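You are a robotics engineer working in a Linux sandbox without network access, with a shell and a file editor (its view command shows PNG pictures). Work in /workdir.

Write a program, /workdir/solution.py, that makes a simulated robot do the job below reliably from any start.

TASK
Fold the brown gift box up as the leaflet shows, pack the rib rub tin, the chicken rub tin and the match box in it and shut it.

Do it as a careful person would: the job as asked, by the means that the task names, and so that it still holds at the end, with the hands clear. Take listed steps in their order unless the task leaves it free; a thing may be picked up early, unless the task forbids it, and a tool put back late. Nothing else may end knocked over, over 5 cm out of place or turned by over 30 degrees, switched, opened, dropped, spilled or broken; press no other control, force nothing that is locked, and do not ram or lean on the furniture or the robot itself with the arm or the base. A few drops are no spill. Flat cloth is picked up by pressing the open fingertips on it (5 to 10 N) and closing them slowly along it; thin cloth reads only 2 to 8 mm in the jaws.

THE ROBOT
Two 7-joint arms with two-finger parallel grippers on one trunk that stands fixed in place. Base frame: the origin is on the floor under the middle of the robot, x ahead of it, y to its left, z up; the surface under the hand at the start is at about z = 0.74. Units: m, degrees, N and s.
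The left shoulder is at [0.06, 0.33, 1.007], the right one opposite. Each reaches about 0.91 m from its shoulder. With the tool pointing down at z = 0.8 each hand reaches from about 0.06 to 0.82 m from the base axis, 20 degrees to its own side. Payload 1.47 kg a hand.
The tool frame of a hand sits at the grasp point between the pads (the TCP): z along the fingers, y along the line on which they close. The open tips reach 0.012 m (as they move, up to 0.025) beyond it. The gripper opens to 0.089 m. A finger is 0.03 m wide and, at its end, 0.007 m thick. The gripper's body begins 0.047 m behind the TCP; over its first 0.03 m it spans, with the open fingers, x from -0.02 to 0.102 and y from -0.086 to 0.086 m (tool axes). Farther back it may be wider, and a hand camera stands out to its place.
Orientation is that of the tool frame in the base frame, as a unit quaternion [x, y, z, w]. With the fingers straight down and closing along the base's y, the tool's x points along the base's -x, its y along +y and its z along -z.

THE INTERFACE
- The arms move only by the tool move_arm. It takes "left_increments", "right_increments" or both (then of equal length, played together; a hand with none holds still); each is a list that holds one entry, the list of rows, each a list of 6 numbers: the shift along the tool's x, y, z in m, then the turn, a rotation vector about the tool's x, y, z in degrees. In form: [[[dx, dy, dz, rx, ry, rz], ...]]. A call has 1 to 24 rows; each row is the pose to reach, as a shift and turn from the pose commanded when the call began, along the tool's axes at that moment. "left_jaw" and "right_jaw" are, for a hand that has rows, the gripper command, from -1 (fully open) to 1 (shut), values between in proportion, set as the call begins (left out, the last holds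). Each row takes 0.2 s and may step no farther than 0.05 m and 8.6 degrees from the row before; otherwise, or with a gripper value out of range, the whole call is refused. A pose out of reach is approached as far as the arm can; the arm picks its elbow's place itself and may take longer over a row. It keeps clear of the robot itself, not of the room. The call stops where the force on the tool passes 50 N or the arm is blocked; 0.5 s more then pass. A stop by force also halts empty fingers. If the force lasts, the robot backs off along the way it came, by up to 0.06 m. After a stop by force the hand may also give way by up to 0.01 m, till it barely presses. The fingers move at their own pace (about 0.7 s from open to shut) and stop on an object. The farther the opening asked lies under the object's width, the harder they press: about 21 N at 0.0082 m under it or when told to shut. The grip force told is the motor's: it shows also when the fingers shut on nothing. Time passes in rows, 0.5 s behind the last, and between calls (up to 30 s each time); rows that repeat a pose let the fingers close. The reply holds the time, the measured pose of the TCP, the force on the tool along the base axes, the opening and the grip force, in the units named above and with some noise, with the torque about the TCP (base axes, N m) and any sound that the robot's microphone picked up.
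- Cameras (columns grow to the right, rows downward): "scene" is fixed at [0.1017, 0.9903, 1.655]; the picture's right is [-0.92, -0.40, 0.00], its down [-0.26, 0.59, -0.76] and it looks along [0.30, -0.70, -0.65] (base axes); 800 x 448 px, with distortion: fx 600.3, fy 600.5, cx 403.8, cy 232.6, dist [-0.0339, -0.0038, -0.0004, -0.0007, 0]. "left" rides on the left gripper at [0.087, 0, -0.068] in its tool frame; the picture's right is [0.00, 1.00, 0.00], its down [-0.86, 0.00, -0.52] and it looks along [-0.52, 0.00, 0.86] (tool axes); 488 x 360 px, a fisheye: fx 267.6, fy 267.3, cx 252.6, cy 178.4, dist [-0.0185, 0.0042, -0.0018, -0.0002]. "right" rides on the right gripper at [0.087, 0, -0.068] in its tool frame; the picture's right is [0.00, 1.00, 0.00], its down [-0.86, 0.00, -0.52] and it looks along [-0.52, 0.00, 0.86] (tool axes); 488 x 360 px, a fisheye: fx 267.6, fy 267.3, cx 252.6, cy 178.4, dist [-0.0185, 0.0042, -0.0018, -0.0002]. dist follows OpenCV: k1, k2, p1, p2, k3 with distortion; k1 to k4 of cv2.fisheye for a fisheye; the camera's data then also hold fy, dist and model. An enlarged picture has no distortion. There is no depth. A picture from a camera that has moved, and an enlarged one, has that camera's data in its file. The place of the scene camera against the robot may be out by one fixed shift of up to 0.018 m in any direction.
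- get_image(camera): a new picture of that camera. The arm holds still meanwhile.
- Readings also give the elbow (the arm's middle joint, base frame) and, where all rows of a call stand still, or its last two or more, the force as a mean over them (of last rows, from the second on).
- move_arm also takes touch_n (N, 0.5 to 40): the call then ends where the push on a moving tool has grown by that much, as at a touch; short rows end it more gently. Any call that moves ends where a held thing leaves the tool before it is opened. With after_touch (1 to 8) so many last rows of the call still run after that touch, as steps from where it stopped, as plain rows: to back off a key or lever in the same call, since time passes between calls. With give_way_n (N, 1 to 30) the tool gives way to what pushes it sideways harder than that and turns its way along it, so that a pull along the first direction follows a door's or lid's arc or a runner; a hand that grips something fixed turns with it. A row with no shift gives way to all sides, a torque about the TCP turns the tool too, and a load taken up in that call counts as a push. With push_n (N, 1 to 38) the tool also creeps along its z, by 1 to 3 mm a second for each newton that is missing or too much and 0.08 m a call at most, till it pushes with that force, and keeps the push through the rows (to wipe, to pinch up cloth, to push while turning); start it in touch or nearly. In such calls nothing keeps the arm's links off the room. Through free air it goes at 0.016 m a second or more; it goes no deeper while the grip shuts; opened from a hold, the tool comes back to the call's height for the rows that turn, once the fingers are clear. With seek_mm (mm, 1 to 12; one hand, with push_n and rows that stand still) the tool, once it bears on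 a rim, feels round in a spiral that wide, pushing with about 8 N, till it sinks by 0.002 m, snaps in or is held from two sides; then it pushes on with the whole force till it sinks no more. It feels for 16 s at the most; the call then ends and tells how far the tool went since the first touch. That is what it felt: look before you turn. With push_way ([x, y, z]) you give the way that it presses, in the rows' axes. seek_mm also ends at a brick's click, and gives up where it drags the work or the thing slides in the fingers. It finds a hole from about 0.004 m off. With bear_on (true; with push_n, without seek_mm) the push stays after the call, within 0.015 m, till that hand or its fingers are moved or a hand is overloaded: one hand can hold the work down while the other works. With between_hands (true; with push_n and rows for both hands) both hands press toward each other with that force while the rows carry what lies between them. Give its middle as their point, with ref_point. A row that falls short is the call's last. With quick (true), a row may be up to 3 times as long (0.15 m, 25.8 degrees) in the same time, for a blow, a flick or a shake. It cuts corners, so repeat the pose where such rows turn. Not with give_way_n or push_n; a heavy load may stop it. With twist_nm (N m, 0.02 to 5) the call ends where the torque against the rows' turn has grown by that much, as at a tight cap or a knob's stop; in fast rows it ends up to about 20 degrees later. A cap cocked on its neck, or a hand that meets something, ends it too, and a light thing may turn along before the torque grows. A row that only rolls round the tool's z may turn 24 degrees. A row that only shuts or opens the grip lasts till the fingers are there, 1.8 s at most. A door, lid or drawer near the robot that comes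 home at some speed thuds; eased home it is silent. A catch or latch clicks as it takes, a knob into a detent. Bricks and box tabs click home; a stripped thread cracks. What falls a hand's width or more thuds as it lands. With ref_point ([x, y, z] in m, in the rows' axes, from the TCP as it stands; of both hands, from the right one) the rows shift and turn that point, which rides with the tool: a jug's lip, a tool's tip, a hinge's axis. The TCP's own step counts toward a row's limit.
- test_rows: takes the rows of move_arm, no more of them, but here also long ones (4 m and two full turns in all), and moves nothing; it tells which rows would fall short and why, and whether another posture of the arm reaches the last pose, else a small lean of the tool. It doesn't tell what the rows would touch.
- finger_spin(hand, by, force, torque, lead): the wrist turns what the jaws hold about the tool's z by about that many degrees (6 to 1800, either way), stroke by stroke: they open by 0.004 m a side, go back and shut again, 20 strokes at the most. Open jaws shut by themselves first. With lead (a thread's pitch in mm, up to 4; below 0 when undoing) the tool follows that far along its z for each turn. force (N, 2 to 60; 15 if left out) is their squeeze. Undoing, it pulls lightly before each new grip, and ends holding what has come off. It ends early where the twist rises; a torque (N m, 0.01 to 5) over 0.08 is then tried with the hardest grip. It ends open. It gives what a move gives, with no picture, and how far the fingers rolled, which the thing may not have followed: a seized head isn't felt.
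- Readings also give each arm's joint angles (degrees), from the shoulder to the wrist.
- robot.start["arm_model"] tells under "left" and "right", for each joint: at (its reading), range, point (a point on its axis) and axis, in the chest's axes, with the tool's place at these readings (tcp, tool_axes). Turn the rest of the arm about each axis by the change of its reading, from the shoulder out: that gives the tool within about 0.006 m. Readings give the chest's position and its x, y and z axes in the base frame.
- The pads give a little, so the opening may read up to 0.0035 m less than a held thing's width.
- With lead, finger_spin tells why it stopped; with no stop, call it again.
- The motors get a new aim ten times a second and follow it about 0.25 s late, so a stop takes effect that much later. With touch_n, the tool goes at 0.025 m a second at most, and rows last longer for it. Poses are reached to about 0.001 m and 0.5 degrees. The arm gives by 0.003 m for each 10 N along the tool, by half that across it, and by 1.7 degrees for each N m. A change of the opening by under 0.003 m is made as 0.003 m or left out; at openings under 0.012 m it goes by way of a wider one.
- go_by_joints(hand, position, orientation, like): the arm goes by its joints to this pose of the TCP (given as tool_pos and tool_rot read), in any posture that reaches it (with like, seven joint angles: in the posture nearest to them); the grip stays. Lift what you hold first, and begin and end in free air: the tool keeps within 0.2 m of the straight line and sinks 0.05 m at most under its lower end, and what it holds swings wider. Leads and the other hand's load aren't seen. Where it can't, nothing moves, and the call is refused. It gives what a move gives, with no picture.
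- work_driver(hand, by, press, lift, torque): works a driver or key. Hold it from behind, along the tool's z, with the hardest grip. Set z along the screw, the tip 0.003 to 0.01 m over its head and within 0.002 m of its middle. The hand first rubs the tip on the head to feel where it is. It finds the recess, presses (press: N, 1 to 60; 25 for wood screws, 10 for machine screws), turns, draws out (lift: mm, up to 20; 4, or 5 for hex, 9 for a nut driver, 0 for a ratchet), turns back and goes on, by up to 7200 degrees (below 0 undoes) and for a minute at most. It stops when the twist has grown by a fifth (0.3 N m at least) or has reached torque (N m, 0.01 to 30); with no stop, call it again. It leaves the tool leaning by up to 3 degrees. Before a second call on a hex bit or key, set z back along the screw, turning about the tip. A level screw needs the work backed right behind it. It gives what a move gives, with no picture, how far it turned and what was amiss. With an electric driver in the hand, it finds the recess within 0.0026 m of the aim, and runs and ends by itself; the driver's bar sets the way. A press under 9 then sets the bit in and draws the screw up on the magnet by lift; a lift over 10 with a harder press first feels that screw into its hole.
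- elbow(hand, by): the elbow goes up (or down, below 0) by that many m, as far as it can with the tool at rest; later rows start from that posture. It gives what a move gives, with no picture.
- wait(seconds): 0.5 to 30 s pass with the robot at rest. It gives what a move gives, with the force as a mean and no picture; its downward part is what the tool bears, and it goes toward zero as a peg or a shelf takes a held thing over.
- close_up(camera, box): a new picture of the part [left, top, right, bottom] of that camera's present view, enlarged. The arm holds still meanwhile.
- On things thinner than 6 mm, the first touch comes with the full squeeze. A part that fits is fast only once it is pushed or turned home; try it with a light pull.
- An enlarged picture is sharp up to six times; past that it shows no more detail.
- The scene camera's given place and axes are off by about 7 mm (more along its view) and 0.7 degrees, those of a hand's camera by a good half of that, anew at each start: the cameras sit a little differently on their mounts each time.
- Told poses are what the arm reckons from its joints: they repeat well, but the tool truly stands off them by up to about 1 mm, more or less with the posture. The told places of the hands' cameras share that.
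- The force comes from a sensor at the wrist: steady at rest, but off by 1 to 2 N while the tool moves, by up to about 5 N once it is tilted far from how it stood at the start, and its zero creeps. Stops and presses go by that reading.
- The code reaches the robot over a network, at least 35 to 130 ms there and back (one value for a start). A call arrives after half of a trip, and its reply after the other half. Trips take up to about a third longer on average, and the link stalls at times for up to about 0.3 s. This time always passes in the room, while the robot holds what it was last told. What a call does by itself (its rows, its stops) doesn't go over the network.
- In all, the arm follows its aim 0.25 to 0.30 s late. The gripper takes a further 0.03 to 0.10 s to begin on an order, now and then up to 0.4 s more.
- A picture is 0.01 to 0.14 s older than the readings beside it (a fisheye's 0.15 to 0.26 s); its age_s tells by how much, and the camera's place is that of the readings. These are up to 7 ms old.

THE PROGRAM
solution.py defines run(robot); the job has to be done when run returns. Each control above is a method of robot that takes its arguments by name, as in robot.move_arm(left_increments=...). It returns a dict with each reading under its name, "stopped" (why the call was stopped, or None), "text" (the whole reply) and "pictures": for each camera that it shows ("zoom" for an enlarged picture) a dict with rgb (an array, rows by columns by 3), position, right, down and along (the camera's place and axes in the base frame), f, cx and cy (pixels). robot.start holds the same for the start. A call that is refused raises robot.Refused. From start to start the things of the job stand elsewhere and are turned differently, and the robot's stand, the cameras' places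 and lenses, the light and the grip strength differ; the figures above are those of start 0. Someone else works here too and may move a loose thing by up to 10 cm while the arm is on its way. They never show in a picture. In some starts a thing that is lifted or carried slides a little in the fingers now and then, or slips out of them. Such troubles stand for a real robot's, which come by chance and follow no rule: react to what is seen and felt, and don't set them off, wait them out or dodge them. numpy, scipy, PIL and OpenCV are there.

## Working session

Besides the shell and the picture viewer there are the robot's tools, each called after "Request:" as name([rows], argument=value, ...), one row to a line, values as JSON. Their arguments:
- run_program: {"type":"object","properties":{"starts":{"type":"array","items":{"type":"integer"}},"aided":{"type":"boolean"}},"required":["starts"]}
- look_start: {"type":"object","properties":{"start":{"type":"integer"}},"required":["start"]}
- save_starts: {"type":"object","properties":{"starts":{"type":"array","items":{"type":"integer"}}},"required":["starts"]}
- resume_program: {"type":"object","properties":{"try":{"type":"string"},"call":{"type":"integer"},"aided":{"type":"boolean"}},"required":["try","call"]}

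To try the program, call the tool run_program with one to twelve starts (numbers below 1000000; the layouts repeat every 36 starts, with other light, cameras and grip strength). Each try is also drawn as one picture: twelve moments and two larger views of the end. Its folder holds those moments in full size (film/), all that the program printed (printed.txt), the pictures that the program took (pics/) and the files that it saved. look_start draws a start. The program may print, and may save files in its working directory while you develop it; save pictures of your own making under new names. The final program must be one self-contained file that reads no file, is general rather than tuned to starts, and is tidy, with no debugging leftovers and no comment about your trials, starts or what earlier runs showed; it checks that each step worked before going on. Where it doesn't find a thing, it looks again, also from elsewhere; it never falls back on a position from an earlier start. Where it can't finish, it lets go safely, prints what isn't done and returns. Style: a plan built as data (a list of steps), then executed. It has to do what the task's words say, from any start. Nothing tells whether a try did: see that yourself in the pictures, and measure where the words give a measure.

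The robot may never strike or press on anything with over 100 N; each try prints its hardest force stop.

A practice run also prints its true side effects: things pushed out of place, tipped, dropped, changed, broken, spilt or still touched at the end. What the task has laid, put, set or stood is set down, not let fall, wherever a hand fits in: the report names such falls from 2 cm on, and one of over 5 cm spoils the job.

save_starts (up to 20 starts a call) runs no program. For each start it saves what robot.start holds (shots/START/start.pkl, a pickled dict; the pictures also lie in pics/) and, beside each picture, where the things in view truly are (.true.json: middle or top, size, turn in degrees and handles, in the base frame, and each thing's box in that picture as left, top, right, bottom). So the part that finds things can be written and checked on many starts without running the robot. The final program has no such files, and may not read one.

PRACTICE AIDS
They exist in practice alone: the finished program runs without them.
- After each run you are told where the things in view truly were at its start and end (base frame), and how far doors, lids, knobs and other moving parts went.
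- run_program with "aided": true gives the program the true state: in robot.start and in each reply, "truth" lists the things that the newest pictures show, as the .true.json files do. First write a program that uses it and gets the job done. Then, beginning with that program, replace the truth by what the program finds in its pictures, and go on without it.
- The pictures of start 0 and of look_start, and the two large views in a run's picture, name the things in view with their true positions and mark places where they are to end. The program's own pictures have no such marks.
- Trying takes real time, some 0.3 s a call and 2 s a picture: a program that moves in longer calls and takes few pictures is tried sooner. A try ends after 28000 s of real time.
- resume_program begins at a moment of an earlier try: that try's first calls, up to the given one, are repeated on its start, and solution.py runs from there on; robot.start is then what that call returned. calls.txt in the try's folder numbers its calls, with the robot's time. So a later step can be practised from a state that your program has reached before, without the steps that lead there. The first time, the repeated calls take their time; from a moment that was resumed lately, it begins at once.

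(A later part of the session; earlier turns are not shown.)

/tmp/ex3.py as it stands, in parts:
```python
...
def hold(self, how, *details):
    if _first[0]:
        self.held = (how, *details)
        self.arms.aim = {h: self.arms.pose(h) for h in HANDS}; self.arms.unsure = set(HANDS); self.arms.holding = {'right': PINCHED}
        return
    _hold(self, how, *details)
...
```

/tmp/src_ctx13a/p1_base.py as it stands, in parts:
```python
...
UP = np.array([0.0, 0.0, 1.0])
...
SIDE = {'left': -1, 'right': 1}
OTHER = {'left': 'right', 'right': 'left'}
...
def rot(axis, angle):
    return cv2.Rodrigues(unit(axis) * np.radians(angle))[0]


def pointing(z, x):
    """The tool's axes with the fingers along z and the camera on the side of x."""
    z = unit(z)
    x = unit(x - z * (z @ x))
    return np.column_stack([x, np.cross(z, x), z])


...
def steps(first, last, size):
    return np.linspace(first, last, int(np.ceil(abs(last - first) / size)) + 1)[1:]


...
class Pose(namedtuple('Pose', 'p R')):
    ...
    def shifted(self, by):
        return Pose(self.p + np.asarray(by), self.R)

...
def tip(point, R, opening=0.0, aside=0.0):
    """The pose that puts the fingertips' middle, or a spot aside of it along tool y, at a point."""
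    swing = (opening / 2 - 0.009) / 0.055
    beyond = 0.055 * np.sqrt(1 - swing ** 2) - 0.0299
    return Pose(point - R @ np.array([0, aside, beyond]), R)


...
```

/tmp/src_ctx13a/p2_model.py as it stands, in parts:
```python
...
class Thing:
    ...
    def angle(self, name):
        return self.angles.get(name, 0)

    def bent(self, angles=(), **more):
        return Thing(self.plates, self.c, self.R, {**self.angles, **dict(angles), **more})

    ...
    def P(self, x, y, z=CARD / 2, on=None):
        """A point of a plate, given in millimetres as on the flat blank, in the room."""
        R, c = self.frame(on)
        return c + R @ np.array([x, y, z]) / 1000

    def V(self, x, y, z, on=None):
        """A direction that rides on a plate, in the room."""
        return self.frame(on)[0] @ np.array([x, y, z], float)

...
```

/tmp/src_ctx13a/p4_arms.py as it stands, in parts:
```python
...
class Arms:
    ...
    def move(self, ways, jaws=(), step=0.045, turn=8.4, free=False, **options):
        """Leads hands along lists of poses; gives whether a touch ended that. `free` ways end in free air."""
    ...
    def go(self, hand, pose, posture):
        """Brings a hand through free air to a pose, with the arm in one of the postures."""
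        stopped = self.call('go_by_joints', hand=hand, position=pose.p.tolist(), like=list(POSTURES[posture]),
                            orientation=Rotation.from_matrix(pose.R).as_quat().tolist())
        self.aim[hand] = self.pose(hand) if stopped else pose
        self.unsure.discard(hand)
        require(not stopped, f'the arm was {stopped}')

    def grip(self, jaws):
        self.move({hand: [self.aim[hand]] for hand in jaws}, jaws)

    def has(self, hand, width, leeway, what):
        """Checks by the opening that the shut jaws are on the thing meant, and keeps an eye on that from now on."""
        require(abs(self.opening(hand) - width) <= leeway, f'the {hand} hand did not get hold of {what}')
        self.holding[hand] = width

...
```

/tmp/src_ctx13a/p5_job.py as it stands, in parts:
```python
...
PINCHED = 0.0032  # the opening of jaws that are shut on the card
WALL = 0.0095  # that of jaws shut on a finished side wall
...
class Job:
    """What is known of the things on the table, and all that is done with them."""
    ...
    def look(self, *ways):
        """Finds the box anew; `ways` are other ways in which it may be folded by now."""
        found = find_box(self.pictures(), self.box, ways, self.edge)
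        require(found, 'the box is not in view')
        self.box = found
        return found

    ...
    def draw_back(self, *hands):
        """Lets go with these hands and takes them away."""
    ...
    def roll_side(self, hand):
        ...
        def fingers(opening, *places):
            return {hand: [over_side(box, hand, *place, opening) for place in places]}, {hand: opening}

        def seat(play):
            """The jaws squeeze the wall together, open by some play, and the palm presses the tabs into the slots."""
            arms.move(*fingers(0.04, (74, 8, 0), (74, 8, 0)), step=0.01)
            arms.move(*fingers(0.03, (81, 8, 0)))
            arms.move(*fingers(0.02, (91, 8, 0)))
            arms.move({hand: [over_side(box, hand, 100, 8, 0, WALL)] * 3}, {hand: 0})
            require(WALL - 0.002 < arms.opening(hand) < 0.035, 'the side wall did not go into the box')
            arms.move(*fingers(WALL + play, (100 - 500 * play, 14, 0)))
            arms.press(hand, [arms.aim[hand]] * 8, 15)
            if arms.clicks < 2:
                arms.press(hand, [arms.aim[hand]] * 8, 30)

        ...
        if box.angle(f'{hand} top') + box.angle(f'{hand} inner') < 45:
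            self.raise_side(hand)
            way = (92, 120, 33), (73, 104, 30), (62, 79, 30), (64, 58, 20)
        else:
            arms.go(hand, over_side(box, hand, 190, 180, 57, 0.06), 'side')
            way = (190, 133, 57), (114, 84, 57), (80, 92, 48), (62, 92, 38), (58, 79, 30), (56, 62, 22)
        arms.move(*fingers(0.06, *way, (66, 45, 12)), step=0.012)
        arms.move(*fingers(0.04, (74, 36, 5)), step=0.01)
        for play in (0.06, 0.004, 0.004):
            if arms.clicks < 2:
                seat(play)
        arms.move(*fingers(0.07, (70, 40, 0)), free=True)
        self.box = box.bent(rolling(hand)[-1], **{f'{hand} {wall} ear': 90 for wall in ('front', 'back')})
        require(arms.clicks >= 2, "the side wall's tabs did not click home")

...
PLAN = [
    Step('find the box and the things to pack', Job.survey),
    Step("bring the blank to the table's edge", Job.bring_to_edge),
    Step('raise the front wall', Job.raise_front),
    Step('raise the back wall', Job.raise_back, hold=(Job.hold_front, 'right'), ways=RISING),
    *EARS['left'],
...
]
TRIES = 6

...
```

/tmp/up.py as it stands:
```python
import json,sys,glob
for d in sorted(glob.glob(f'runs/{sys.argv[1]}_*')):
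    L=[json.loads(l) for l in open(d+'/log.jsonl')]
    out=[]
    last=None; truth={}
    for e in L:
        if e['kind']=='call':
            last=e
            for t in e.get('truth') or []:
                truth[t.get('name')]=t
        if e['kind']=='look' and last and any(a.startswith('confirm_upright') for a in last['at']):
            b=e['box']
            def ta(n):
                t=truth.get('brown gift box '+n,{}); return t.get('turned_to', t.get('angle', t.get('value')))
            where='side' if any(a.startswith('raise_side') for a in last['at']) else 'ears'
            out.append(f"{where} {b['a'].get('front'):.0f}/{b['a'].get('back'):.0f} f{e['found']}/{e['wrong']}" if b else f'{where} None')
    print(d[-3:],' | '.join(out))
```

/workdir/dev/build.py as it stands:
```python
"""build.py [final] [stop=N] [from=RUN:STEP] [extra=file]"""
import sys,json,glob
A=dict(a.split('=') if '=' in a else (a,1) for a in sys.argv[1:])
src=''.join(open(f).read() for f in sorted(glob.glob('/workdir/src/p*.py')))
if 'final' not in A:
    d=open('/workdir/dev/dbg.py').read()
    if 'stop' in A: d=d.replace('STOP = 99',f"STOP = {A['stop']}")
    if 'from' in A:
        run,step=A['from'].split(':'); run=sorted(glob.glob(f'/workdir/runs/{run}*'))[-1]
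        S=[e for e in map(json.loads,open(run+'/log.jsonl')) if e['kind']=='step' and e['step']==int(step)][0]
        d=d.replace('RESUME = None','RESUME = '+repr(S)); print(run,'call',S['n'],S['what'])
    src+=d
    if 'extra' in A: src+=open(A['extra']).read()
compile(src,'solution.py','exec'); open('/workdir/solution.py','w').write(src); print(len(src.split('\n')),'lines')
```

```bash
cd /workdir && cat > /tmp/ex4.py <<'EOF'

_he = Job.hold_ears
_first = [True]
def hold_ears(self, hand):
    if not _first[0]: return _he(self, hand)
    _first[0] = False
    arms, k, helper = self.arms, SIDE[hand], OTHER[hand]
    self.hold(Job.hold_front, helper)
    box = self.look().bent({f'{hand} front ear': 90, f'{hand} back ear': 90})
    R = rot(box.V(1, 0, 0), 1) @ pointing(-UP, box.V(0, -1, 0))
    def on_ear(wall, along):
        return tip(box.bent(back=wall).P(k * (104.8 + along), 70.6, on=f'{hand} back ear'), R, PINCHED)
    lean = min(box.angle('back'), 86)
    first = on_ear(lean, 52)
    arms.go(hand, first.shifted(box.V(k * 0.01, -0.02, 0.15)), 'ears')
    arms.move({hand: [first.shifted(UP * 0.07), first]}, {hand: 0.055}, step=0.03, free=True)
    arms.grip({hand: 0})
    arms.has(hand, PINCHED, 0.0012, 'the back ear')
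    arms.move({hand: [on_ear(a, 52) for a in [*steps(lean, 90, 4), 90, 90]]})
    self.box = box.bent(front=90, back=90)
    self.draw_back(helper)
Job.hold_ears = hold_ears
PLAN[8] = PLAN[8]._replace(hold=(hold_ears, 'right'))
EOF
python3 dev/build.py from=065_start169:8 stop=10 extra=/tmp/ex4.py
```

```text
/workdir/runs/065_start169 call 152 roll the left side wall in
1608 lines
```

Request:
resume_program(try="065_start169", call=152, aided=true)

```text
start 169: the program ran to its end; ended at 404 s after 101 calls; force stops 0; side effects: rub box left side is still touched; rub box left inner is still touched; picture: runs/067_start169/film.png
truly, at the start (base frame, m): brown gift box middle [0.52, 0.1, 0.741], turned -128.0 degrees; rib rub tin middle [0.463, -0.275, 0.748], turned 100.0 degrees; brown gift box inside top [0.523, 0.097, 0.743], turned -128.0 degrees; chicken rub tin middle [0.706, -0.29, 0.748], turned 141.0 degrees; match box middle [0.619, 0.46, 0.748], turned 145.0 degrees; brown gift box right inner wall middle [0.381, -0.076, 0.741], turned to 0.0 degrees (shut 90.0, open 0.0); brown gift box right back ear middle [0.516, -0.069, 0.741], turned to 0.0 degrees (shut 90.0, open 0.0); brown gift box right wall top middle [0.405, -0.045, 0.741], turned to 0.0 degrees (shut 90.0, open 0.0); brown gift box right outer wall middle [0.43, -0.014, 0.741], turned to -0.0 degrees (shut 90.0, open 0.0); brown gift box left front ear middle [0.524, 0.269, 0.741], turned to -0.0 degrees (shut 90.0, open 0.0); brown gift box front wall middle [0.44, 0.164, 0.741], turned to 0.0 degrees (shut 90.0, open 0.0); brown gift box right lid wing middle [0.603, -0.126, 0.741], turned to 0.0 degrees (shut 90.0, open 0.0); brown gift box left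 outer wall middle [0.61, 0.213, 0.741], turned to 0.0 degrees (shut 90.0, open 0.0); brown gift box left wall top middle [0.635, 0.244, 0.741], turned to 0.0 degrees (shut 90.0, open 0.0); brown gift box right front ear middle [0.356, 0.057, 0.741], turned to -0.0 degrees (shut 90.0, open 0.0); brown gift box back wall middle [0.601, 0.035, 0.741], turned to -0.0 degrees (shut 90.0, open 0.0)
truly, at the end (base frame, m): brown gift box middle [0.5, 0.003, 0.742], turned -89.0 degrees; rib rub tin middle [0.465, -0.44, 0.748], turned 100.0 degrees; brown gift box inside top [0.504, 0.003, 0.743], turned -89.0 degrees; chicken rub tin middle [0.674, -0.417, 0.748], turned 141.0 degrees; match box middle [0.619, 0.46, 0.748], turned 145.0 degrees; brown gift box right front ear middle [0.465, -0.103, 0.777], turned to 89.6 degrees (shut 90.0, open 0.0); brown gift box left front ear middle [0.461, 0.107, 0.777], turned to 89.6 degrees (shut 90.0, open 0.0); brown gift box left wall top middle [0.497, 0.108, 0.815], turned to 87.2 degrees (shut 90.0, open 0.0); brown gift box right wall top middle [0.502, -0.102, 0.815], turned to 86.8 degrees (shut 90.0, open 0.0); brown gift box right inner wall middle [0.502, -0.098, 0.779], turned to 92.6 degrees (shut 90.0, open 0.0); brown gift box right outer wall middle [0.502, -0.106, 0.778], turned to 89.6 degrees (shut 90.0, open 0.0); brown gift box left inner wall middle [0.498, 0.105, 0.779], turned to 93.1 degrees (shut 90.0, open 0.0); brown gift box left outer wall middle [0.497, 0.111, 0.778], turned to 89.7 degrees (shut 90.0, open 0.0); brown gift box right back ear middle [0.539, -0.101, 0.777], turned to 89.6 degrees (shut 90.0, open 0.0); brown gift box left back ear middle [0.534, 0.109, 0.777], turned to 89.6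 degrees (shut 90.0, open 0.0); brown gift box front wall middle [0.432, 0.002, 0.778], turned to 89.1 degrees (shut 90.0, open 0.0)
truly, parts that move: brown gift box right inner wall turns from 90 (shut) to 0 (open) degrees: 0 at the start, 0 to 108.4 on the way, 92.6 at the end; brown gift box right back ear turns from 90 (shut) to 0 (open) degrees: 0 at the start, -1 to 170.3 on the way, 89.6 at the end; brown gift box right wall top turns from 90 (shut) to 0 (open) degrees: 0 at the start, 0 to 99.8 on the way, 86.8 at the end; brown gift box right outer wall turns from 90 (shut) to 0 (open) degrees: -0 at the start, -0 to 90.3 on the way, 89.6 at the end; brown gift box left front ear turns from 90 (shut) to 0 (open) degrees: -0 at the start, -1 to 172 on the way, 89.6 at the end; brown gift box front wall turns from 90 (shut) to 0 (open) degrees: 0 at the start, 0 to 91 on the way, 89.1 at the end; brown gift box right lid wing turns from 90 (shut) to 0 (open) degrees: 0 at the start, 0 to 1.3 on the way, 1.1 at the end; brown gift box left outer wall turns from 90 (shut) to 0 (open) degrees: 0 at the start, 0 to 90.3 on the way, 89.7 at the end
Could not roll the left side wall in: the walls do not stand upright.
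end 403.8
```

```bash
cd /workdir && python3 dev/rep.py 067_start169 8 9 -v 2>/dev/null | cut -c1-150 | sed -n 8,26p; python3 /tmp/up.py 067
```

```text
  #160 263s draw_back:895 l e=[-1, 0, 0] 0.2 F=[0, 0, 0] o=30.8  | [498, 2, 742] -89.0 
  #161 265s draw_back:898 l e=[0, 0, 0] 0.1 F=[0, 0, 0] o=30.8  | [498, 3, 742] -89.0 
  #162 269s stand_by:815 l e=[0, 0, 0] 0.2 F=[0, 0, 0] o=30.8  | [498, 3, 741] -89.0 
  #165 look 255/3 at [497, 3] -88 err [-1, 0] 0.4  | 
  #166 274s raise_side:1169 l e=[0, 0, 0] 0.2 F=[0, 0, 0] o=30.8  | [498, 3, 742] -89.0 
  #167 275s raise_side:1170 l e=[0, 0, 0] 0.2 F=[0, 1, -1] o=0.0 r e=[1, 2, 3] 0.8 F=[-1, 0, 5] o=2.8  | [497, 2, 761] -88.0 row=10
  #168 276s raise_side:1171 l e=[0, 0, 0] 0.1 F=[0, 0, 0] o=0.0  | [497, 2, 761] -88.0 
  #169 279s raise_side:1174 l e=[-1, 0, 0] 0.2 F=[-1, 1, -1] o=0.0 r e=[1, 1, 3] 0.4 F=[0, 0, 3] o=3.2  | [494, 1, 745] -87.0 liw=6 row=1 lwt=7 low=84
  #172 look 107/1 x3 at [492, -3] -86 err [-2, -4] 1.1  | 
  #173 282s draw_back:898 l e=[-1, 0, -1] 0.3 F=[0, 0, -1] o=0.0  | [488, -3, 742] -84.0 rbe=95 liw=1
  #174 285s stand_by:815 l e=[0, 0, 0] 0.3 F=[0, 0, 0] o=0.0  | [488, -3, 742] -84.0 
  #175 287s draw_back:895 r e=[0, 1, 3] 0.4 F=[0, 0, 0] o=30.8  | [488, -3, 741] -84.0 rbe=87 bw=78
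  #176 288s draw_back:898 r e=[-1, 0, 0] 0.3 F=[0, 0, 0] o=30.8  | [488, -3, 741] -84.0 
  #177 294s stand_by:815 r e=[0, 0, 0] 0.1 F=[0, 0, 0] o=30.8  | [488, -3, 741] -84.0 lwt=1 low=39
  #180 look 419/8 x10 at [487, -1] -84 err [-1, 2] 0.2  | 
  #181 300s take_hold:920 l e=[0, 0, 0] 0.1 F=[0, 0, 0] o=0.0  | [488, -3, 741] -84.0 
  #182 302s take_hold:921 l e=[0, -1, 0] 0.3 F=[0, 0, 0] o=45.2  | [488, -3, 741] -84.0 
  #183 303s take_hold:922 l e=[-1, 0, 0] 0.2 F=[0, 0, 0] o=3.2  | [489, -3, 742] -84.0 
  #186 look 234/10 at [488, -1] -83 err [-1, 1] 0.6  | 
169 side 68/86 f107/1 | ears 91/89 f189/5 | ears 91/89 f188/6 | side 90/89 f143/3 | side 91/87 f92/8
```

```bash
cd /workdir && cp /tmp/ex4.py /tmp/ex5.py && cat >> /tmp/ex5.py <<'EOF'
_up = Job.confirm_upright
_n = [0]
def confirm_upright(self):
    _n[0] += 1
    if _n[0] > 1: _up(self)
Job.confirm_upright = confirm_upright
EOF
python3 dev/build.py from=065_start169:8 stop=10 extra=/tmp/ex5.py
```

```text
/workdir/runs/065_start169 call 152 roll the left side wall in
1614 lines
```

Request:
resume_program(try="065_start169", call=152, aided=true)

```text
start 169: the program ran to its end; ended at 598 s after 206 calls; force stops 0; side effects: none; picture: runs/068_start169/film.png
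truly, at the start (base frame, m): brown gift box middle [0.52, 0.1, 0.741], turned -128.0 degrees; rib rub tin middle [0.463, -0.275, 0.748], turned 100.0 degrees; brown gift box inside top [0.523, 0.097, 0.743], turned -128.0 degrees; chicken rub tin middle [0.706, -0.29, 0.748], turned 141.0 degrees; match box middle [0.619, 0.46, 0.748], turned 145.0 degrees; brown gift box right inner wall middle [0.381, -0.076, 0.741], turned to 0.0 degrees (shut 90.0, open 0.0); brown gift box right back ear middle [0.516, -0.069, 0.741], turned to 0.0 degrees (shut 90.0, open 0.0); brown gift box right wall top middle [0.405, -0.045, 0.741], turned to 0.0 degrees (shut 90.0, open 0.0); brown gift box right outer wall middle [0.43, -0.014, 0.741], turned to -0.0 degrees (shut 90.0, open 0.0); brown gift box left front ear middle [0.524, 0.269, 0.741], turned to -0.0 degrees (shut 90.0, open 0.0); brown gift box front wall middle [0.44, 0.164, 0.741], turned to 0.0 degrees (shut 90.0, open 0.0); brown gift box right lid wing middle [0.603, -0.126, 0.741], turned to 0.0 degrees (shut 90.0, open 0.0); brown gift box left outer wall middle [0.61, 0.213, 0.741], turned to 0.0 degrees (shut 90.0, open 0.0); brown gift box left wall top middle [0.635, 0.244, 0.741], turned to 0.0 degrees (shut 90.0, open 0.0); brown gift box right front ear middle [0.356, 0.057, 0.741], turned to -0.0 degrees (shut 90.0, open 0.0); brown gift box back wall middle [0.601, 0.035, 0.741], turned to -0.0 degrees (shut 90.0, open 0.0)
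truly, at the end (base frame, m): brown gift box middle [0.503, 0.004, 0.741], turned -89.0 degrees; rib rub tin middle [0.465, -0.44, 0.748], turned 100.0 degrees; brown gift box inside top [0.507, 0.005, 0.743], turned -89.0 degrees; chicken rub tin middle [0.674, -0.417, 0.748], turned 141.0 degrees; match box middle [0.619, 0.46, 0.748], turned 145.0 degrees; brown gift box left lid wing middle [0.594, 0.131, 0.877], turned to 0.5 degrees (shut 90.0, open 0.0); brown gift box right lid wing middle [0.599, -0.118, 0.878], turned to 0.9 degrees (shut 90.0, open 0.0); brown gift box tuck flap middle [0.616, 0.007, 0.973], turned to -0.0 degrees (shut 90.0, open 0.0); brown gift box left inner wall middle [0.5, 0.124, 0.816], turned to 66.9 degrees (shut 90.0, open 0.0); brown gift box left wall top middle [0.5, 0.159, 0.801], turned to 44.9 degrees (shut 90.0, open 0.0); brown gift box left front ear middle [0.452, 0.109, 0.784], turned to 88.5 degrees (shut 90.0, open 0.0); brown gift box right front ear middle [0.457, -0.102, 0.784], turned to 89.3 degrees (shut 90.0, open 0.0); brown gift box left outer wall middle [0.5, 0.136, 0.77], turned to 50.6 degrees (shut 90.0, open 0.0); brown gift box lid middle [0.597, 0.006, 0.877], turned to 0.2 degrees (shut 90.0, open 0.0); brown gift box left back ear middle [0.545, 0.113, 0.782], turned to 84.6 degrees (shut 90.0, open 0.0); brown gift box right inner wall middle [0.507, -0.22, 0.743], turned to 0.7 degrees (shut 90.0, open 0.0)
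truly, parts that move: brown gift box right inner wall turns from 90 (shut) to 0 (open) degrees: 0 at the start, 0 to 1 on the way, 0.7 at the end; brown gift box right back ear turns from 90 (shut) to 0 (open) degrees: 0 at the start, 0 to 92 on the way, 87.4 at the end; brown gift box right wall top turns from 90 (shut) to 0 (open) degrees: 0 at the start, 0 to 0.9 on the way, 0.6 at the end; brown gift box right outer wall turns from 90 (shut) to 0 (open) degrees: -0 at the start, -0 to 10.3 on the way, 0.2 at the end; brown gift box left front ear turns from 90 (shut) to 0 (open) degrees: -0 at the start, -0 to 95.9 on the way, 88.5 at the end; brown gift box front wall turns from 90 (shut) to 0 (open) degrees: 0 at the start, 0 to 91.6 on the way, 72.5 at the end; brown gift box right lid wing turns from 90 (shut) to 0 (open) degrees: 0 at the start, 0 to 1.2 on the way, 0.9 at the end; brown gift box left outer wall turns from 90 (shut) to 0 (open) degrees: 0 at the start, 0 to 92.1 on the way, 50.6 at the end
Could not roll the left side wall in: the side wall did not go into the box.
Could not roll the left side wall in: the arm was at the end of its reach.
Could not roll the left side wall in: the arm was at the end of its reach.
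Could not roll the left side wall in: the side wall's tabs did not click home.
Could not roll the left side wall in: the side wall's tabs did not click home.
Could not roll the left side wall in: the side wall's tabs did not click home.
GAVE UP at 8
```

```bash
cd /workdir && python3 dev/rep.py 068_start169 8 9 -v 2>/dev/null | cut -c1-190 | grep -v -E 'draw_back|stand_by|take_hold|hold_ears' | sed -n 4,75p
```

```text
  #165 look 256/3 at [497, 3] -88 err [-1, 0] 0.2  | 
  #166 273s raise_side:1169 l e=[-1, 1, 0] 0.3 F=[0, 0, 0] o=30.8  | [498, 3, 742] -88.0 
  #167 275s raise_side:1170 l e=[0, 1, 0] 0.1 F=[0, 1, 0] o=0.0 r e=[1, 1, 3] 0.7 F=[-2, 0, 6] o=2.8  | [498, 2, 761] -89.0 row=10
  #168 276s raise_side:1171 l e=[0, 0, 0] 0.2 F=[0, 1, 0] o=0.0  | [498, 2, 761] -89.0 
  #169 279s raise_side:1174 l e=[0, 0, 0] 0.3 F=[-1, 1, 0] o=0.0 r e=[1, 1, 3] 0.5 F=[0, 1, 3] o=3.2  | [494, 1, 745] -87.0 liw=6 row=1 lwt=7 low=84 bw=89
  #170 282s roll_side:1205 l e=[5, -8, 13] 2.0 F=[2, -10, 16] o=65.2 q=[22, 8, 6, 138, 22, 25, 11]  | [494, 5, 741] -88.0 lwt=17 liw=91 low=89 lbe=90 bw=86
  #171 283s roll_side:1206 l e=[4, 0, 7] 0.8 F=[2, 3, 10] o=46.8 q=[28, 10, 2, 136, 4, 28, 29]  | [494, 3, 741] -87.0 liw=86
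  #172 285s roll_side:1209 l e=[5, -2, 22] 1.4 F=[-10, 11, 41] o=47.2 q=[32, 13, 0, 134, -3, 29, 35]  | [494, 2, 741] -87.0 lfe=95 low=92 liw=90 lbe=118
  #173 286s roll_side:1209 l e=[6, -4, 21] 1.3 F=[-8, 6, 37] o=47.2 q=[32, 13, -1, 134, -3, 30, 35]  | [494, 2, 741] -87.0 
  #174 286s roll_side:1209 l e=[6, -8, 20] 1.4 F=[-6, -1, 34] o=46.4 q=[31, 13, 0, 134, -2, 29, 35]  | [494, 2, 741] -87.0 lbe=98
  #175 288s roll_side:1209 l e=[6, -9, 22] 1.4 F=[-1, 1, 3] o=44.8 q=[31, 12, 0, 134, -2, 30, 35] row 3 (left hand): the held thing left the tool; the comman | [495, 2, 741] -88.0 lfe=89 lwt
  #176 289s roll_side:1209 l e=[7, -9, 21] 2.3 F=[-5, -3, 37] o=44.4 q=[31, 12, 0, 135, -3, 28, 35]  | [495, 2, 741] -88.0 liw=94
  #186 look 466/3 x10 at [489, 5] -85 err [-1, 2] 0.1  | 
  #192 look 268/0 at [489, 6] -85 err [-1, 2] 0.3  | 
  #193 321s slide_home:914 l e=[0, -1, 0] 0.2 F=[0, 0, 0] o=2.8  | [497, -2, 742] -90.0 bw=76
  #196 look 264/0 at [496, 0] -90 err [0, 1] -0.4  | 
  #211 look 234/1 x3 at [497, -3] -89 err [-1, -3] 0.5  | 
  #212 353s roll_side:1203 l e=[0, 0, 0] 0.2 F=[-1, 1, 0] o=30.8  | [498, 0, 742] -89.0 
  #213 358s roll_side:1205 l e=[0, 0, 1] 0.1 F=[0, 0, 1] o=60.0  | [498, 0, 742] -89.0 liw=93 lwt=36 low=87 lbe=89
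  #214 360s roll_side:1206 l e=[0, 0, 0] 0.1 F=[0, 0, 0] o=40.8  | [498, 0, 742] -90.0 liw=104
  #215 361s roll_side:1209 l e=[0, 0, 0] 0.2 F=[-1, -1, 0] o=40.4  | [498, 1, 742] -89.0 liw=116
  #216 363s roll_side:1209 l e=[0, 1, -1] 0.8 F=[-1, -2, 0] o=32.0  | [498, 1, 742] -89.0 liw=133 low=90 lwt=25
  #217 365s roll_side:1209 l e=[-1, 0, 0] 1.0 F=[0, -1, -1] o=23.6  | [498, 2, 744] -89.0 liw=130 lwt=37
  #218 366s roll_side:1209 l e=[-1, 0, 0] 0.5 F=[-2, 2, 0] o=9.6  | [498, -2, 743] -89.0 liw=122 lwt=58
  #219 368s roll_side:1209 l e=[0, 0, 0] 0.2 F=[0, 0, 0] o=69.2  | [498, 0, 742] -90.0 liw=111 lwt=39
  #220 371s roll_side:1209 l e=[1, -3, -2] 0.6 F=[-4, 0, 15] o=69.2  | [498, 0, 742] -90.0 liw=99 lwt=50
  #221 373s roll_side:1209 l e=[1, -4, 2] 0.6 F=[-9, 0, 29] o=69.6  | [498, 0, 742] -90.0 liw=58 lwt=92
  #222 374s roll_side:1209 l e=[-1, 0, -3] 0.2 F=[0, 1, 1] o=40.4  | [497, -1, 742] -89.0 liw=85 lwt=72
  #223 375s roll_side:1209 l e=[-1, 1, -3] 0.0 F=[0, 1, 0] o=30.4  | [497, 0, 742] -89.0 liw=94 lwt=69
  #224 376s roll_side:1209 l e=[0, 0, -3] 0.7 F=[-1, 1, 0] o=20.8  | [497, 0, 742] -89.0 liw=112 lwt=58
  #225 377s roll_side:1209 l e=[-1, 1, -3] 0.4 F=[-1, 2, 0] o=9.6  | [497, -1, 742] -89.0 liw=116 lwt=63
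  #226 378s roll_side:1209 l e=[-1, 0, -4] 0.3 F=[-1, 1, -2] o=14.0  | [497, 0, 744] -89.0 liw=112
  #227 380s roll_side:1209 l e=[1, 0, -10] 0.3 F=[-6, 5, 15] o=14.4  | [498, -1, 742] -90.0 liw=106 lwt=70
  #228 382s roll_side:1209 l e=[2, -1, 5] 0.5 F=[-10, 7, 30] o=14.8  | [498, -1, 742] -90.0 
  #229 384s roll_side:1209 l e=[-1, 0, -2] 0.3 F=[0, 0, 1] o=40.0  | [498, 0, 742] -89.0 liw=94 lwt=61
  #230 385s roll_side:1209 l e=[0, 1, -2] 1.1 F=[0, -1, 0] o=32.8  | [498, 1, 742] -89.0 liw=115 lwt=45
  #231 386s roll_side:1209 l e=[0, 1, -2] 0.4 F=[0, 2, 1] o=18.8 row 1 (left hand): the held thing left the tool; the comman | [498, -1, 741] -90.0 liw=112 lwt=59
  #232 387s roll_side:1209 l e=[0, 0, 0] 0.3 F=[-1, 2, -1] o=18.8  | [498, -2, 742] -89.0 
  #233 388s roll_side:1209 l e=[0, 0, -1] 0.6 F=[-2, 2, -1] o=9.6  | [498, -2, 742] -89.0 lwt=67
  #234 389s roll_side:1209 l e=[0, 0, 0] 0.4 F=[-1, 0, -2] o=13.6  | [498, -1, 742] -90.0 liw=109
  #235 391s roll_side:1209 l e=[1, -1, -10] 0.4 F=[-5, 3, 14] o=14.0  | [498, -1, 741] -90.0 lwt=70
  #236 394s roll_side:1209 l e=[1, -1, 4] 0.5 F=[-10, 7, 30] o=14.4  | [498, -2, 741] -90.0 
  #237 395s roll_side:1210 l e=[0, 0, -1] 0.2 F=[0, 0, 0] o=70.4  | [498, 0, 741] -90.0 lwt=50 liw=86 low=86
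  #246 look 442/2 x10 at [497, 1] -89 err [-1, 2] 0.0  | 
  #252 look 235/24 at [498, 2] -89 err [0, 1] 0.1  | 
  #267 look 181/0 x3 at [500, 3] -89 err [0, 1] 0.2  | 
  #268 448s roll_side:1203 l e=[0, 0, 0] 0.2 F=[0, 0, -1] o=30.8  | [500, 2, 742] -89.0 
  #269 453s roll_side:1205 l e=[1, -4, 5] 0.9 F=[-2, -3, 8] o=61.6 q=[31, 9, -2, 138, 23, 25, 10]  | [500, 2, 742] -89.0 liw=100 lwt=24 low=82 lbe=89
  #270 454s roll_side:1206 l e=[0, -1, -1] 0.5 F=[0, -1, -1] o=40.8  | [500, 3, 742] -89.0 liw=109 lwt=34 low=87
  #271 455s roll_side:1209 l e=[0, 1, 24] 4.6 F=[0, -1, 0] o=40.4 q=[36, 12, -6, 135, 8, 28, 25] row 1 (left hand): the held thing left the tool; the comman | [501, 3, 742] -89.0 liw=106 lwt
  #272 456s roll_side:1209 l e=[0, 0, 0] 0.2 F=[0, 0, 0] o=40.4  | [500, 3, 742] -89.0 lwt=52
  #273 457s roll_side:1209 l e=[0, 0, 0] 0.2 F=[0, -2, -1] o=30.0  | [501, 4, 743] -89.0 liw=111
  #274 458s roll_side:1209 l e=[-1, 0, 0] 0.2 F=[0, -1, 0] o=20.0  | [500, 3, 742] -89.0 low=90 liw=119
  #275 460s roll_side:1209 l e=[-1, 0, 0] 0.5 F=[-1, -2, -1] o=9.2  | [500, 3, 742] -89.0 lwt=59
  #276 461s roll_side:1209 l e=[0, 1, 1] 0.1 F=[-1, 0, 0] o=70.0  | [501, 3, 742] -89.0 liw=103 lwt=50
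  #277 463s roll_side:1209 l e=[1, -2, -5] 0.4 F=[-6, -1, 14] o=69.6  | [501, 2, 742] -89.0 liw=73 lwt=86
  #278 465s roll_side:1209 l e=[1, -3, 5] 0.8 F=[-12, 2, 30] o=69.6  | [501, 2, 742] -89.0 lwt=91
  #279 467s roll_side:1209 l e=[0, 1, -2] 0.2 F=[0, 0, 0] o=39.6  | [500, 2, 742] -89.0 liw=90 lwt=69
  #280 468s roll_side:1209 l e=[0, 1, -2] 0.2 F=[0, -2, -2] o=30.0  | [500, 4, 742] -89.0 liw=95
  #281 469s roll_side:1209 l e=[0, 1, -2] 0.2 F=[0, -1, 0] o=20.4 row 1 (left hand): the held thing left the tool; the comman | [500, 3, 741] -89.0 liw=108 lwt=65
  #282 470s roll_side:1209 l e=[0, 0, 0] 0.4 F=[-1, -1, -1] o=20.4  | [500, 3, 741] -89.0 
  #283 471s roll_side:1209 l e=[0, 0, 0] 0.5 F=[-1, -1, 0] o=9.2  | [500, 3, 742] -89.0 liw=111 lwt=69
  #284 472s roll_side:1209 l e=[0, 0, 0] 0.3 F=[-1, -1, -1] o=13.6  | [500, 3, 742] -89.0 
  #285 474s roll_side:1209 l e=[1, -1, -10] 0.4 F=[-4, 2, 15] o=13.2  | [500, 3, 741] -89.0 
  #286 477s roll_side:1209 l e=[2, -2, 5] 1.0 F=[-11, 6, 31] o=13.2  | [500, 2, 741] -89.0 
  #287 478s roll_side:1209 l e=[-1, 0, -2] 0.2 F=[-1, 0, 0] o=40.4  | [500, 1, 742] -89.0 liw=95 lwt=65
  #288 479s roll_side:1209 l e=[0, 0, -2] 0.2 F=[0, -1, -1] o=30.4  | [501, 3, 742] -89.0 liw=99
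  #289 480s roll_side:1209 l e=[-1, 0, -3] 0.7 F=[0, -3, 0] o=22.4  | [500, 6, 742] -89.0 liw=114 lwt=54
  #290 481s roll_side:1209 l e=[-1, 0, -2] 0.4 F=[-2, -1, 0] o=9.6  | [500, 3, 741] -89.0 liw=118 lwt=62
  #291 482s roll_side:1209 l e=[0, 0, -2] 0.5 F=[-1, 0, -1] o=13.6  | [500, 3, 742] -89.0 liw=112 lwt=66
  #292 484s roll_side:1209 l e=[1, -1, -10] 0.6 F=[-5, 3, 16] o=13.2  | [501, 2, 741] -89.0 liw=109 lwt=69
  #293 487s roll_side:1209 l e=[1, -2, 5] 1.2 F=[-11, 6, 31] o=13.2  | [501, 2, 741] -89.0 
```

View /workdir/runs/068_start169/film.png

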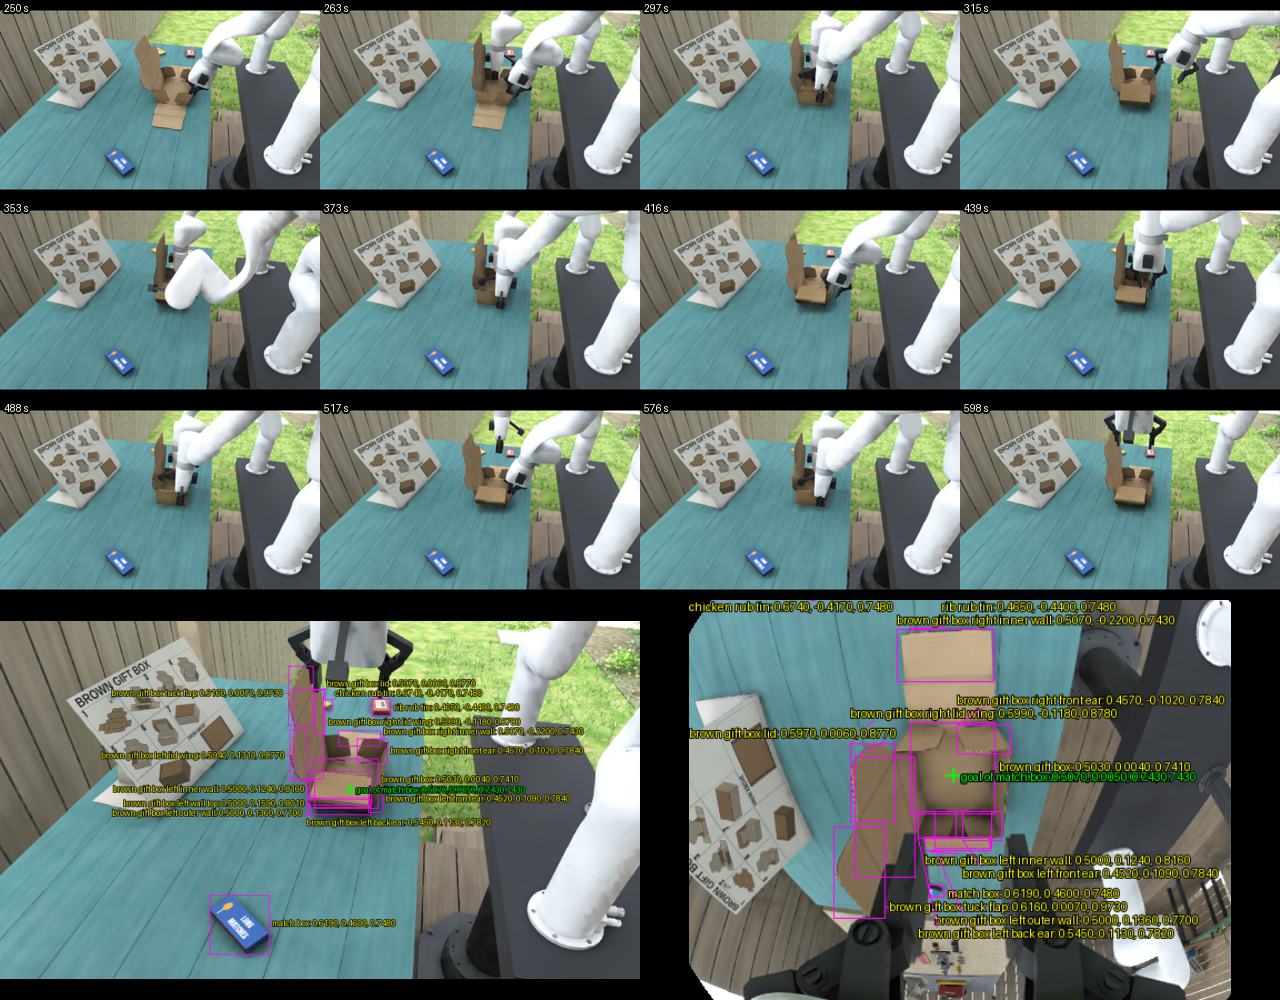

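```bash
cd /workdir && python3 - <<'EOF'
p='src/p5_job.py'; s=open(p).read()
s=s.replace('''        def seat(play):
            """The jaws squeeze the wall together, open by some play, and the palm presses the tabs into the slots."""
''','''        def seat(opening, x):
            """The jaws squeeze the wall together and open again, and the palm presses the tabs into their slots."""
''')
s=s.replace("arms.move(*fingers(WALL + play, (100 - 500 * play, 14, 0)))","arms.move(*fingers(opening, (x, 14, 0)))")
s=s.replace('''        for play in (0.06, 0.004, 0.004):
            if arms.clicks < 2:
                seat(play)
''','''        # Where the inner wall swings away from its slots, the inner finger stays by it.
        for opening, x in (0.07, 70), (0.0135, 100.5), (0.0135, 102):
            if arms.clicks < 2:
                seat(opening, x)
''')
open(p,'w').write(s)
EOF
python3 dev/build.py from=065_start169:8 stop=10 extra=/tmp/ex5.py && sed -i 's/^TRIES = 6/TRIES = 3/' solution.py
```

```text
/workdir/runs/065_start169 call 152 roll the left side wall in
1615 lines
```

Request:
resume_program(try="065_start169", call=152, aided=true)

```text
start 169: the program ran to its end; ended at 327 s after 44 calls; force stops 0; side effects: none; picture: runs/069_start169/film.png
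truly, at the start (base frame, m): brown gift box middle [0.52, 0.1, 0.741], turned -128.0 degrees; rib rub tin middle [0.463, -0.275, 0.748], turned 100.0 degrees; brown gift box inside top [0.523, 0.097, 0.743], turned -128.0 degrees; chicken rub tin middle [0.706, -0.29, 0.748], turned 141.0 degrees; match box middle [0.619, 0.46, 0.748], turned 145.0 degrees; brown gift box right inner wall middle [0.381, -0.076, 0.741], turned to 0.0 degrees (shut 90.0, open 0.0); brown gift box right back ear middle [0.516, -0.069, 0.741], turned to 0.0 degrees (shut 90.0, open 0.0); brown gift box right wall top middle [0.405, -0.045, 0.741], turned to 0.0 degrees (shut 90.0, open 0.0); brown gift box right outer wall middle [0.43, -0.014, 0.741], turned to -0.0 degrees (shut 90.0, open 0.0); brown gift box left front ear middle [0.524, 0.269, 0.741], turned to -0.0 degrees (shut 90.0, open 0.0); brown gift box front wall middle [0.44, 0.164, 0.741], turned to 0.0 degrees (shut 90.0, open 0.0); brown gift box right lid wing middle [0.603, -0.126, 0.741], turned to 0.0 degrees (shut 90.0, open 0.0); brown gift box left outer wall middle [0.61, 0.213, 0.741], turned to 0.0 degrees (shut 90.0, open 0.0); brown gift box left wall top middle [0.635, 0.244, 0.741], turned to 0.0 degrees (shut 90.0, open 0.0); brown gift box right front ear middle [0.356, 0.057, 0.741], turned to -0.0 degrees (shut 90.0, open 0.0); brown gift box back wall middle [0.601, 0.035, 0.741], turned to -0.0 degrees (shut 90.0, open 0.0)
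truly, at the end (base frame, m): brown gift box middle [0.496, -0.001, 0.741], turned -90.0 degrees; rib rub tin middle [0.465, -0.44, 0.748], turned 100.0 degrees; brown gift box inside top [0.5, -0.001, 0.743], turned -90.0 degrees; chicken rub tin middle [0.674, -0.417, 0.748], turned 141.0 degrees; match box middle [0.619, 0.46, 0.748], turned 145.0 degrees; brown gift box left lid wing middle [0.593, 0.125, 0.877], turned to 0.7 degrees (shut 90.0, open 0.0); brown gift box right lid wing middle [0.595, -0.124, 0.877], turned to 1.1 degrees (shut 90.0, open 0.0); brown gift box left inner wall middle [0.495, 0.136, 0.835], turned to 52.9 degrees (shut 90.0, open 0.0); brown gift box left wall top middle [0.495, 0.155, 0.802], turned to 19.5 degrees (shut 90.0, open 0.0); brown gift box tuck flap middle [0.616, 0.0, 0.971], turned to -0.0 degrees (shut 90.0, open 0.0); brown gift box right front ear middle [0.447, -0.106, 0.785], turned to 88.9 degrees (shut 90.0, open 0.0); brown gift box left front ear middle [0.445, 0.105, 0.785], turned to 88.7 degrees (shut 90.0, open 0.0); brown gift box left outer wall middle [0.495, 0.131, 0.77], turned to 50.9 degrees (shut 90.0, open 0.0); brown gift box left back ear middle [0.541, 0.108, 0.783], turned to 84.4 degrees (shut 90.0, open 0.0); brown gift box right back ear middle [0.542, -0.107, 0.783], turned to 87.2 degrees (shut 90.0, open 0.0); brown gift box right inner wall middle [0.498, -0.225, 0.743], turned to 0.9 degrees (shut 90.0, open 0.0)
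truly, parts that move: brown gift box right inner wall turns from 90 (shut) to 0 (open) degrees: 0 at the start, 0 to 1 on the way, 0.9 at the end; brown gift box right back ear turns from 90 (shut) to 0 (open) degrees: 0 at the start, 0 to 92.2 on the way, 87.2 at the end; brown gift box right wall top turns from 90 (shut) to 0 (open) degrees: 0 at the start, 0 to 0.9 on the way, 0.8 at the end; brown gift box right outer wall turns from 90 (shut) to 0 (open) degrees: -0 at the start, -0 to 10.4 on the way, 0 at the end; brown gift box left front ear turns from 90 (shut) to 0 (open) degrees: -0 at the start, -0 to 94.1 on the way, 88.7 at the end; brown gift box front wall turns from 90 (shut) to 0 (open) degrees: 0 at the start, 0 to 72.1 on the way, 69.9 at the end; brown gift box right lid wing turns from 90 (shut) to 0 (open) degrees: 0 at the start, 0 to 1.2 on the way, 1.1 at the end; brown gift box left outer wall turns from 90 (shut) to 0 (open) degrees: 0 at the start, 0 to 91.6 on the way, 50.9 at the end
Could not roll the left side wall in: the side wall did not go into the box.
Could not roll the left side wall in: the arm was at the end of its reach.
Could not roll the left side wall in: the arm was at the end of its reach.
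GAVE UP at 8
```

```bash
cd /workdir && python3 dev/rep.py 069_start169 8 9 -v 2>/dev/null | cut -c1-200 | tail -n 16
```

```text
  #177 292s draw_back:895 l e=[6, -9, 23] 1.4 F=[0, 1, 4] o=78.4 q=[32, 12, -1, 134, -4, 30, 36]  | [495, 2, 741] -87.0 lfe=93 lwt=25 liw=78
  #178 297s draw_back:895 l e=[2, -2, 5] 0.8 F=[-1, 2, 11] o=84.8 r e=[0, 2, 3] 0.6 F=[0, 0, 0] o=30.8  | [495, 2, 741] -87.0 rbe=87 lwt=21 liw=91 lbe=105
  #179 299s draw_back:898 l e=[-2, 10, -25] 1.3 F=[0, 0, 0] o=88.8 q=[21, -13, -10, 140, -4, 49, 15] r e=[-1, 2, 3] 0.6 F=[0, 0, 0] o=30.8  | [489, 4, 741] -85.0 liw=53 low=51 lfe=89
  #180 300s draw_back:895 r e=[0, 0, 0] 0.2 F=[0, 0, 0] o=58.8  | [489, 4, 741] -85.0 
  #181 302s draw_back:898 l e=[-1, 0, 0] 0.2 F=[0, 0, -1] o=88.8 r e=[0, 0, 0] 0.2 F=[0, 0, 0] o=58.8 q=[-30, -8, 38, 110, 5, 75, -175]  | [489, 4, 741] -85.0 lbe=85
  #182 304s stand_by:815 l e=[0, 0, 0] 0.2 F=[0, 0, -1] o=88.8  | [489, 4, 741] -85.0 
  #183 310s stand_by:815 r e=[-1, 0, 0] 0.2 F=[0, 0, 0] o=58.8  | [489, 4, 741] -85.0 
  #186 look 466/3 x10 at [488, 5] -85 err [-1, 1] -0.1 ba-6 | 
  #187 315s take_hold:920 l e=[0, 1, 0] 0.2 F=[0, 0, 0] o=88.8  | [489, 4, 741] -85.0 bw=79
  #188 317s take_hold:921 l e=[-1, 0, -1] 0.3 F=[0, 0, 0] o=44.8  | [489, 4, 741] -85.0 
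  #189 318s take_hold:922 l e=[0, 0, 0] 0.3 F=[0, 0, 0] o=2.8  | [489, 4, 742] -85.0 
  #192 look 272/0 at [489, 5] -85 err [0, 1] 0.1  | 
  #193 321s slide_home:914 l e=[0, 0, 0] 0.3 F=[0, 0, 0] o=2.8  | [496, -1, 742] -90.0 
  #194 322s draw_back:895 l e=[0, 0, 0] 0.3 F=[0, 0, 0] o=30.8  | [496, -1, 741] -90.0 
  #195 324s draw_back:898 l e=[-1, 0, 0] 0.2 F=[0, 0, 0] o=30.8  | [496, -1, 741] -90.0 
  #196 327s stand_by:815 l e=[0, 0, 0] 0.2 F=[-1, 0, 0] o=30.8  | [496, -1, 741] -90.0 
```

```bash
cd /workdir && sed -i 's/^TRIES = 3/TRIES = 5/' solution.py
```

```text
(no output)
```

Request:
resume_program(try="065_start169", call=152, aided=true)

```text
start 169: the program ran to its end; ended at 426 s after 107 calls; force stops 0; side effects: rub box left side is still touched; rub box left inner is still touched; picture: runs/070_start169/film.png
truly, at the start (base frame, m): brown gift box middle [0.52, 0.1, 0.741], turned -128.0 degrees; rib rub tin middle [0.463, -0.275, 0.748], turned 100.0 degrees; brown gift box inside top [0.523, 0.097, 0.743], turned -128.0 degrees; chicken rub tin middle [0.706, -0.29, 0.748], turned 141.0 degrees; match box middle [0.619, 0.46, 0.748], turned 145.0 degrees; brown gift box right inner wall middle [0.381, -0.076, 0.741], turned to 0.0 degrees (shut 90.0, open 0.0); brown gift box right back ear middle [0.516, -0.069, 0.741], turned to 0.0 degrees (shut 90.0, open 0.0); brown gift box right wall top middle [0.405, -0.045, 0.741], turned to 0.0 degrees (shut 90.0, open 0.0); brown gift box right outer wall middle [0.43, -0.014, 0.741], turned to -0.0 degrees (shut 90.0, open 0.0); brown gift box left front ear middle [0.524, 0.269, 0.741], turned to -0.0 degrees (shut 90.0, open 0.0); brown gift box front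 wall middle [0.44, 0.164, 0.741], turned to 0.0 degrees (shut 90.0, open 0.0); brown gift box right lid wing middle [0.603, -0.126, 0.741], turned to 0.0 degrees (shut 90.0, open 0.0); brown gift box left outer wall middle [0.61, 0.213, 0.741], turned to 0.0 degrees (shut 90.0, open 0.0); brown gift box left wall top middle [0.635, 0.244, 0.741], turned to 0.0 degrees (shut 90.0, open 0.0); brown gift box right front ear middle [0.356, 0.057, 0.741], turned to -0.0 degrees (shut 90.0, open 0.0); brown gift box back wall middle [0.601, 0.035, 0.741], turned to -0.0 degrees (shut 90.0, open 0.0)
truly, at the end (base frame, m): brown gift box middle [0.498, -0.001, 0.742], turned -89.0 degrees; rib rub tin middle [0.465, -0.44, 0.748], turned 100.0 degrees; brown gift box inside top [0.502, -0.001, 0.743], turned -89.0 degrees; chicken rub tin middle [0.674, -0.417, 0.748], turned 141.0 degrees; match box middle [0.619, 0.46, 0.748], turned 145.0 degrees; brown gift box right front ear middle [0.463, -0.107, 0.777], turned to 89.6 degrees (shut 90.0, open 0.0); brown gift box left front ear middle [0.46, 0.103, 0.777], turned to 89.6 degrees (shut 90.0, open 0.0); brown gift box left wall top middle [0.497, 0.104, 0.815], turned to 82.1 degrees (shut 90.0, open 0.0); brown gift box right wall top middle [0.5, -0.106, 0.815], turned to 87.3 degrees (shut 90.0, open 0.0); brown gift box right outer wall middle [0.5, -0.11, 0.778], turned to 89.6 degrees (shut 90.0, open 0.0); brown gift box right inner wall middle [0.5, -0.102, 0.779], turned to 92.1 degrees (shut 90.0, open 0.0); brown gift box left inner wall middle [0.497, 0.101, 0.779], turned to 98.2 degrees (shut 90.0, open 0.0); brown gift box left outer wall middle [0.496, 0.107, 0.778], turned to 89.7 degrees (shut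 90.0, open 0.0); brown gift box right back ear middle [0.537, -0.106, 0.777], turned to 89.6 degrees (shut 90.0, open 0.0); brown gift box left back ear middle [0.533, 0.105, 0.777], turned to 89.6 degrees (shut 90.0, open 0.0); brown gift box front wall middle [0.431, -0.002, 0.778], turned to 89.2 degrees (shut 90.0, open 0.0)
truly, parts that move: brown gift box right inner wall turns from 90 (shut) to 0 (open) degrees: 0 at the start, 0 to 108.9 on the way, 92.1 at the end; brown gift box right back ear turns from 90 (shut) to 0 (open) degrees: 0 at the start, 0 to 92.1 on the way, 89.6 at the end; brown gift box right wall top turns from 90 (shut) to 0 (open) degrees: 0 at the start, 0 to 99.8 on the way, 87.3 at the end; brown gift box right outer wall turns from 90 (shut) to 0 (open) degrees: -0 at the start, -0 to 90.3 on the way, 89.6 at the end; brown gift box left front ear turns from 90 (shut) to 0 (open) degrees: -0 at the start, -0 to 94.6 on the way, 89.6 at the end; brown gift box front wall turns from 90 (shut) to 0 (open) degrees: 0 at the start, 0 to 91.3 on the way, 89.2 at the end; brown gift box right lid wing turns from 90 (shut) to 0 (open) degrees: 0 at the start, 0 to 1.2 on the way, 1 at the end; brown gift box left outer wall turns from 90 (shut) to 0 (open) degrees: 0 at the start, 0 to 91.7 on the way, 89.7 at the end
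Could not roll the left side wall in: the side wall did not go into the box.
Could not roll the left side wall in: the arm was at the end of its reach.
Could not roll the left side wall in: the arm was at the end of its reach.
end 425.5
```

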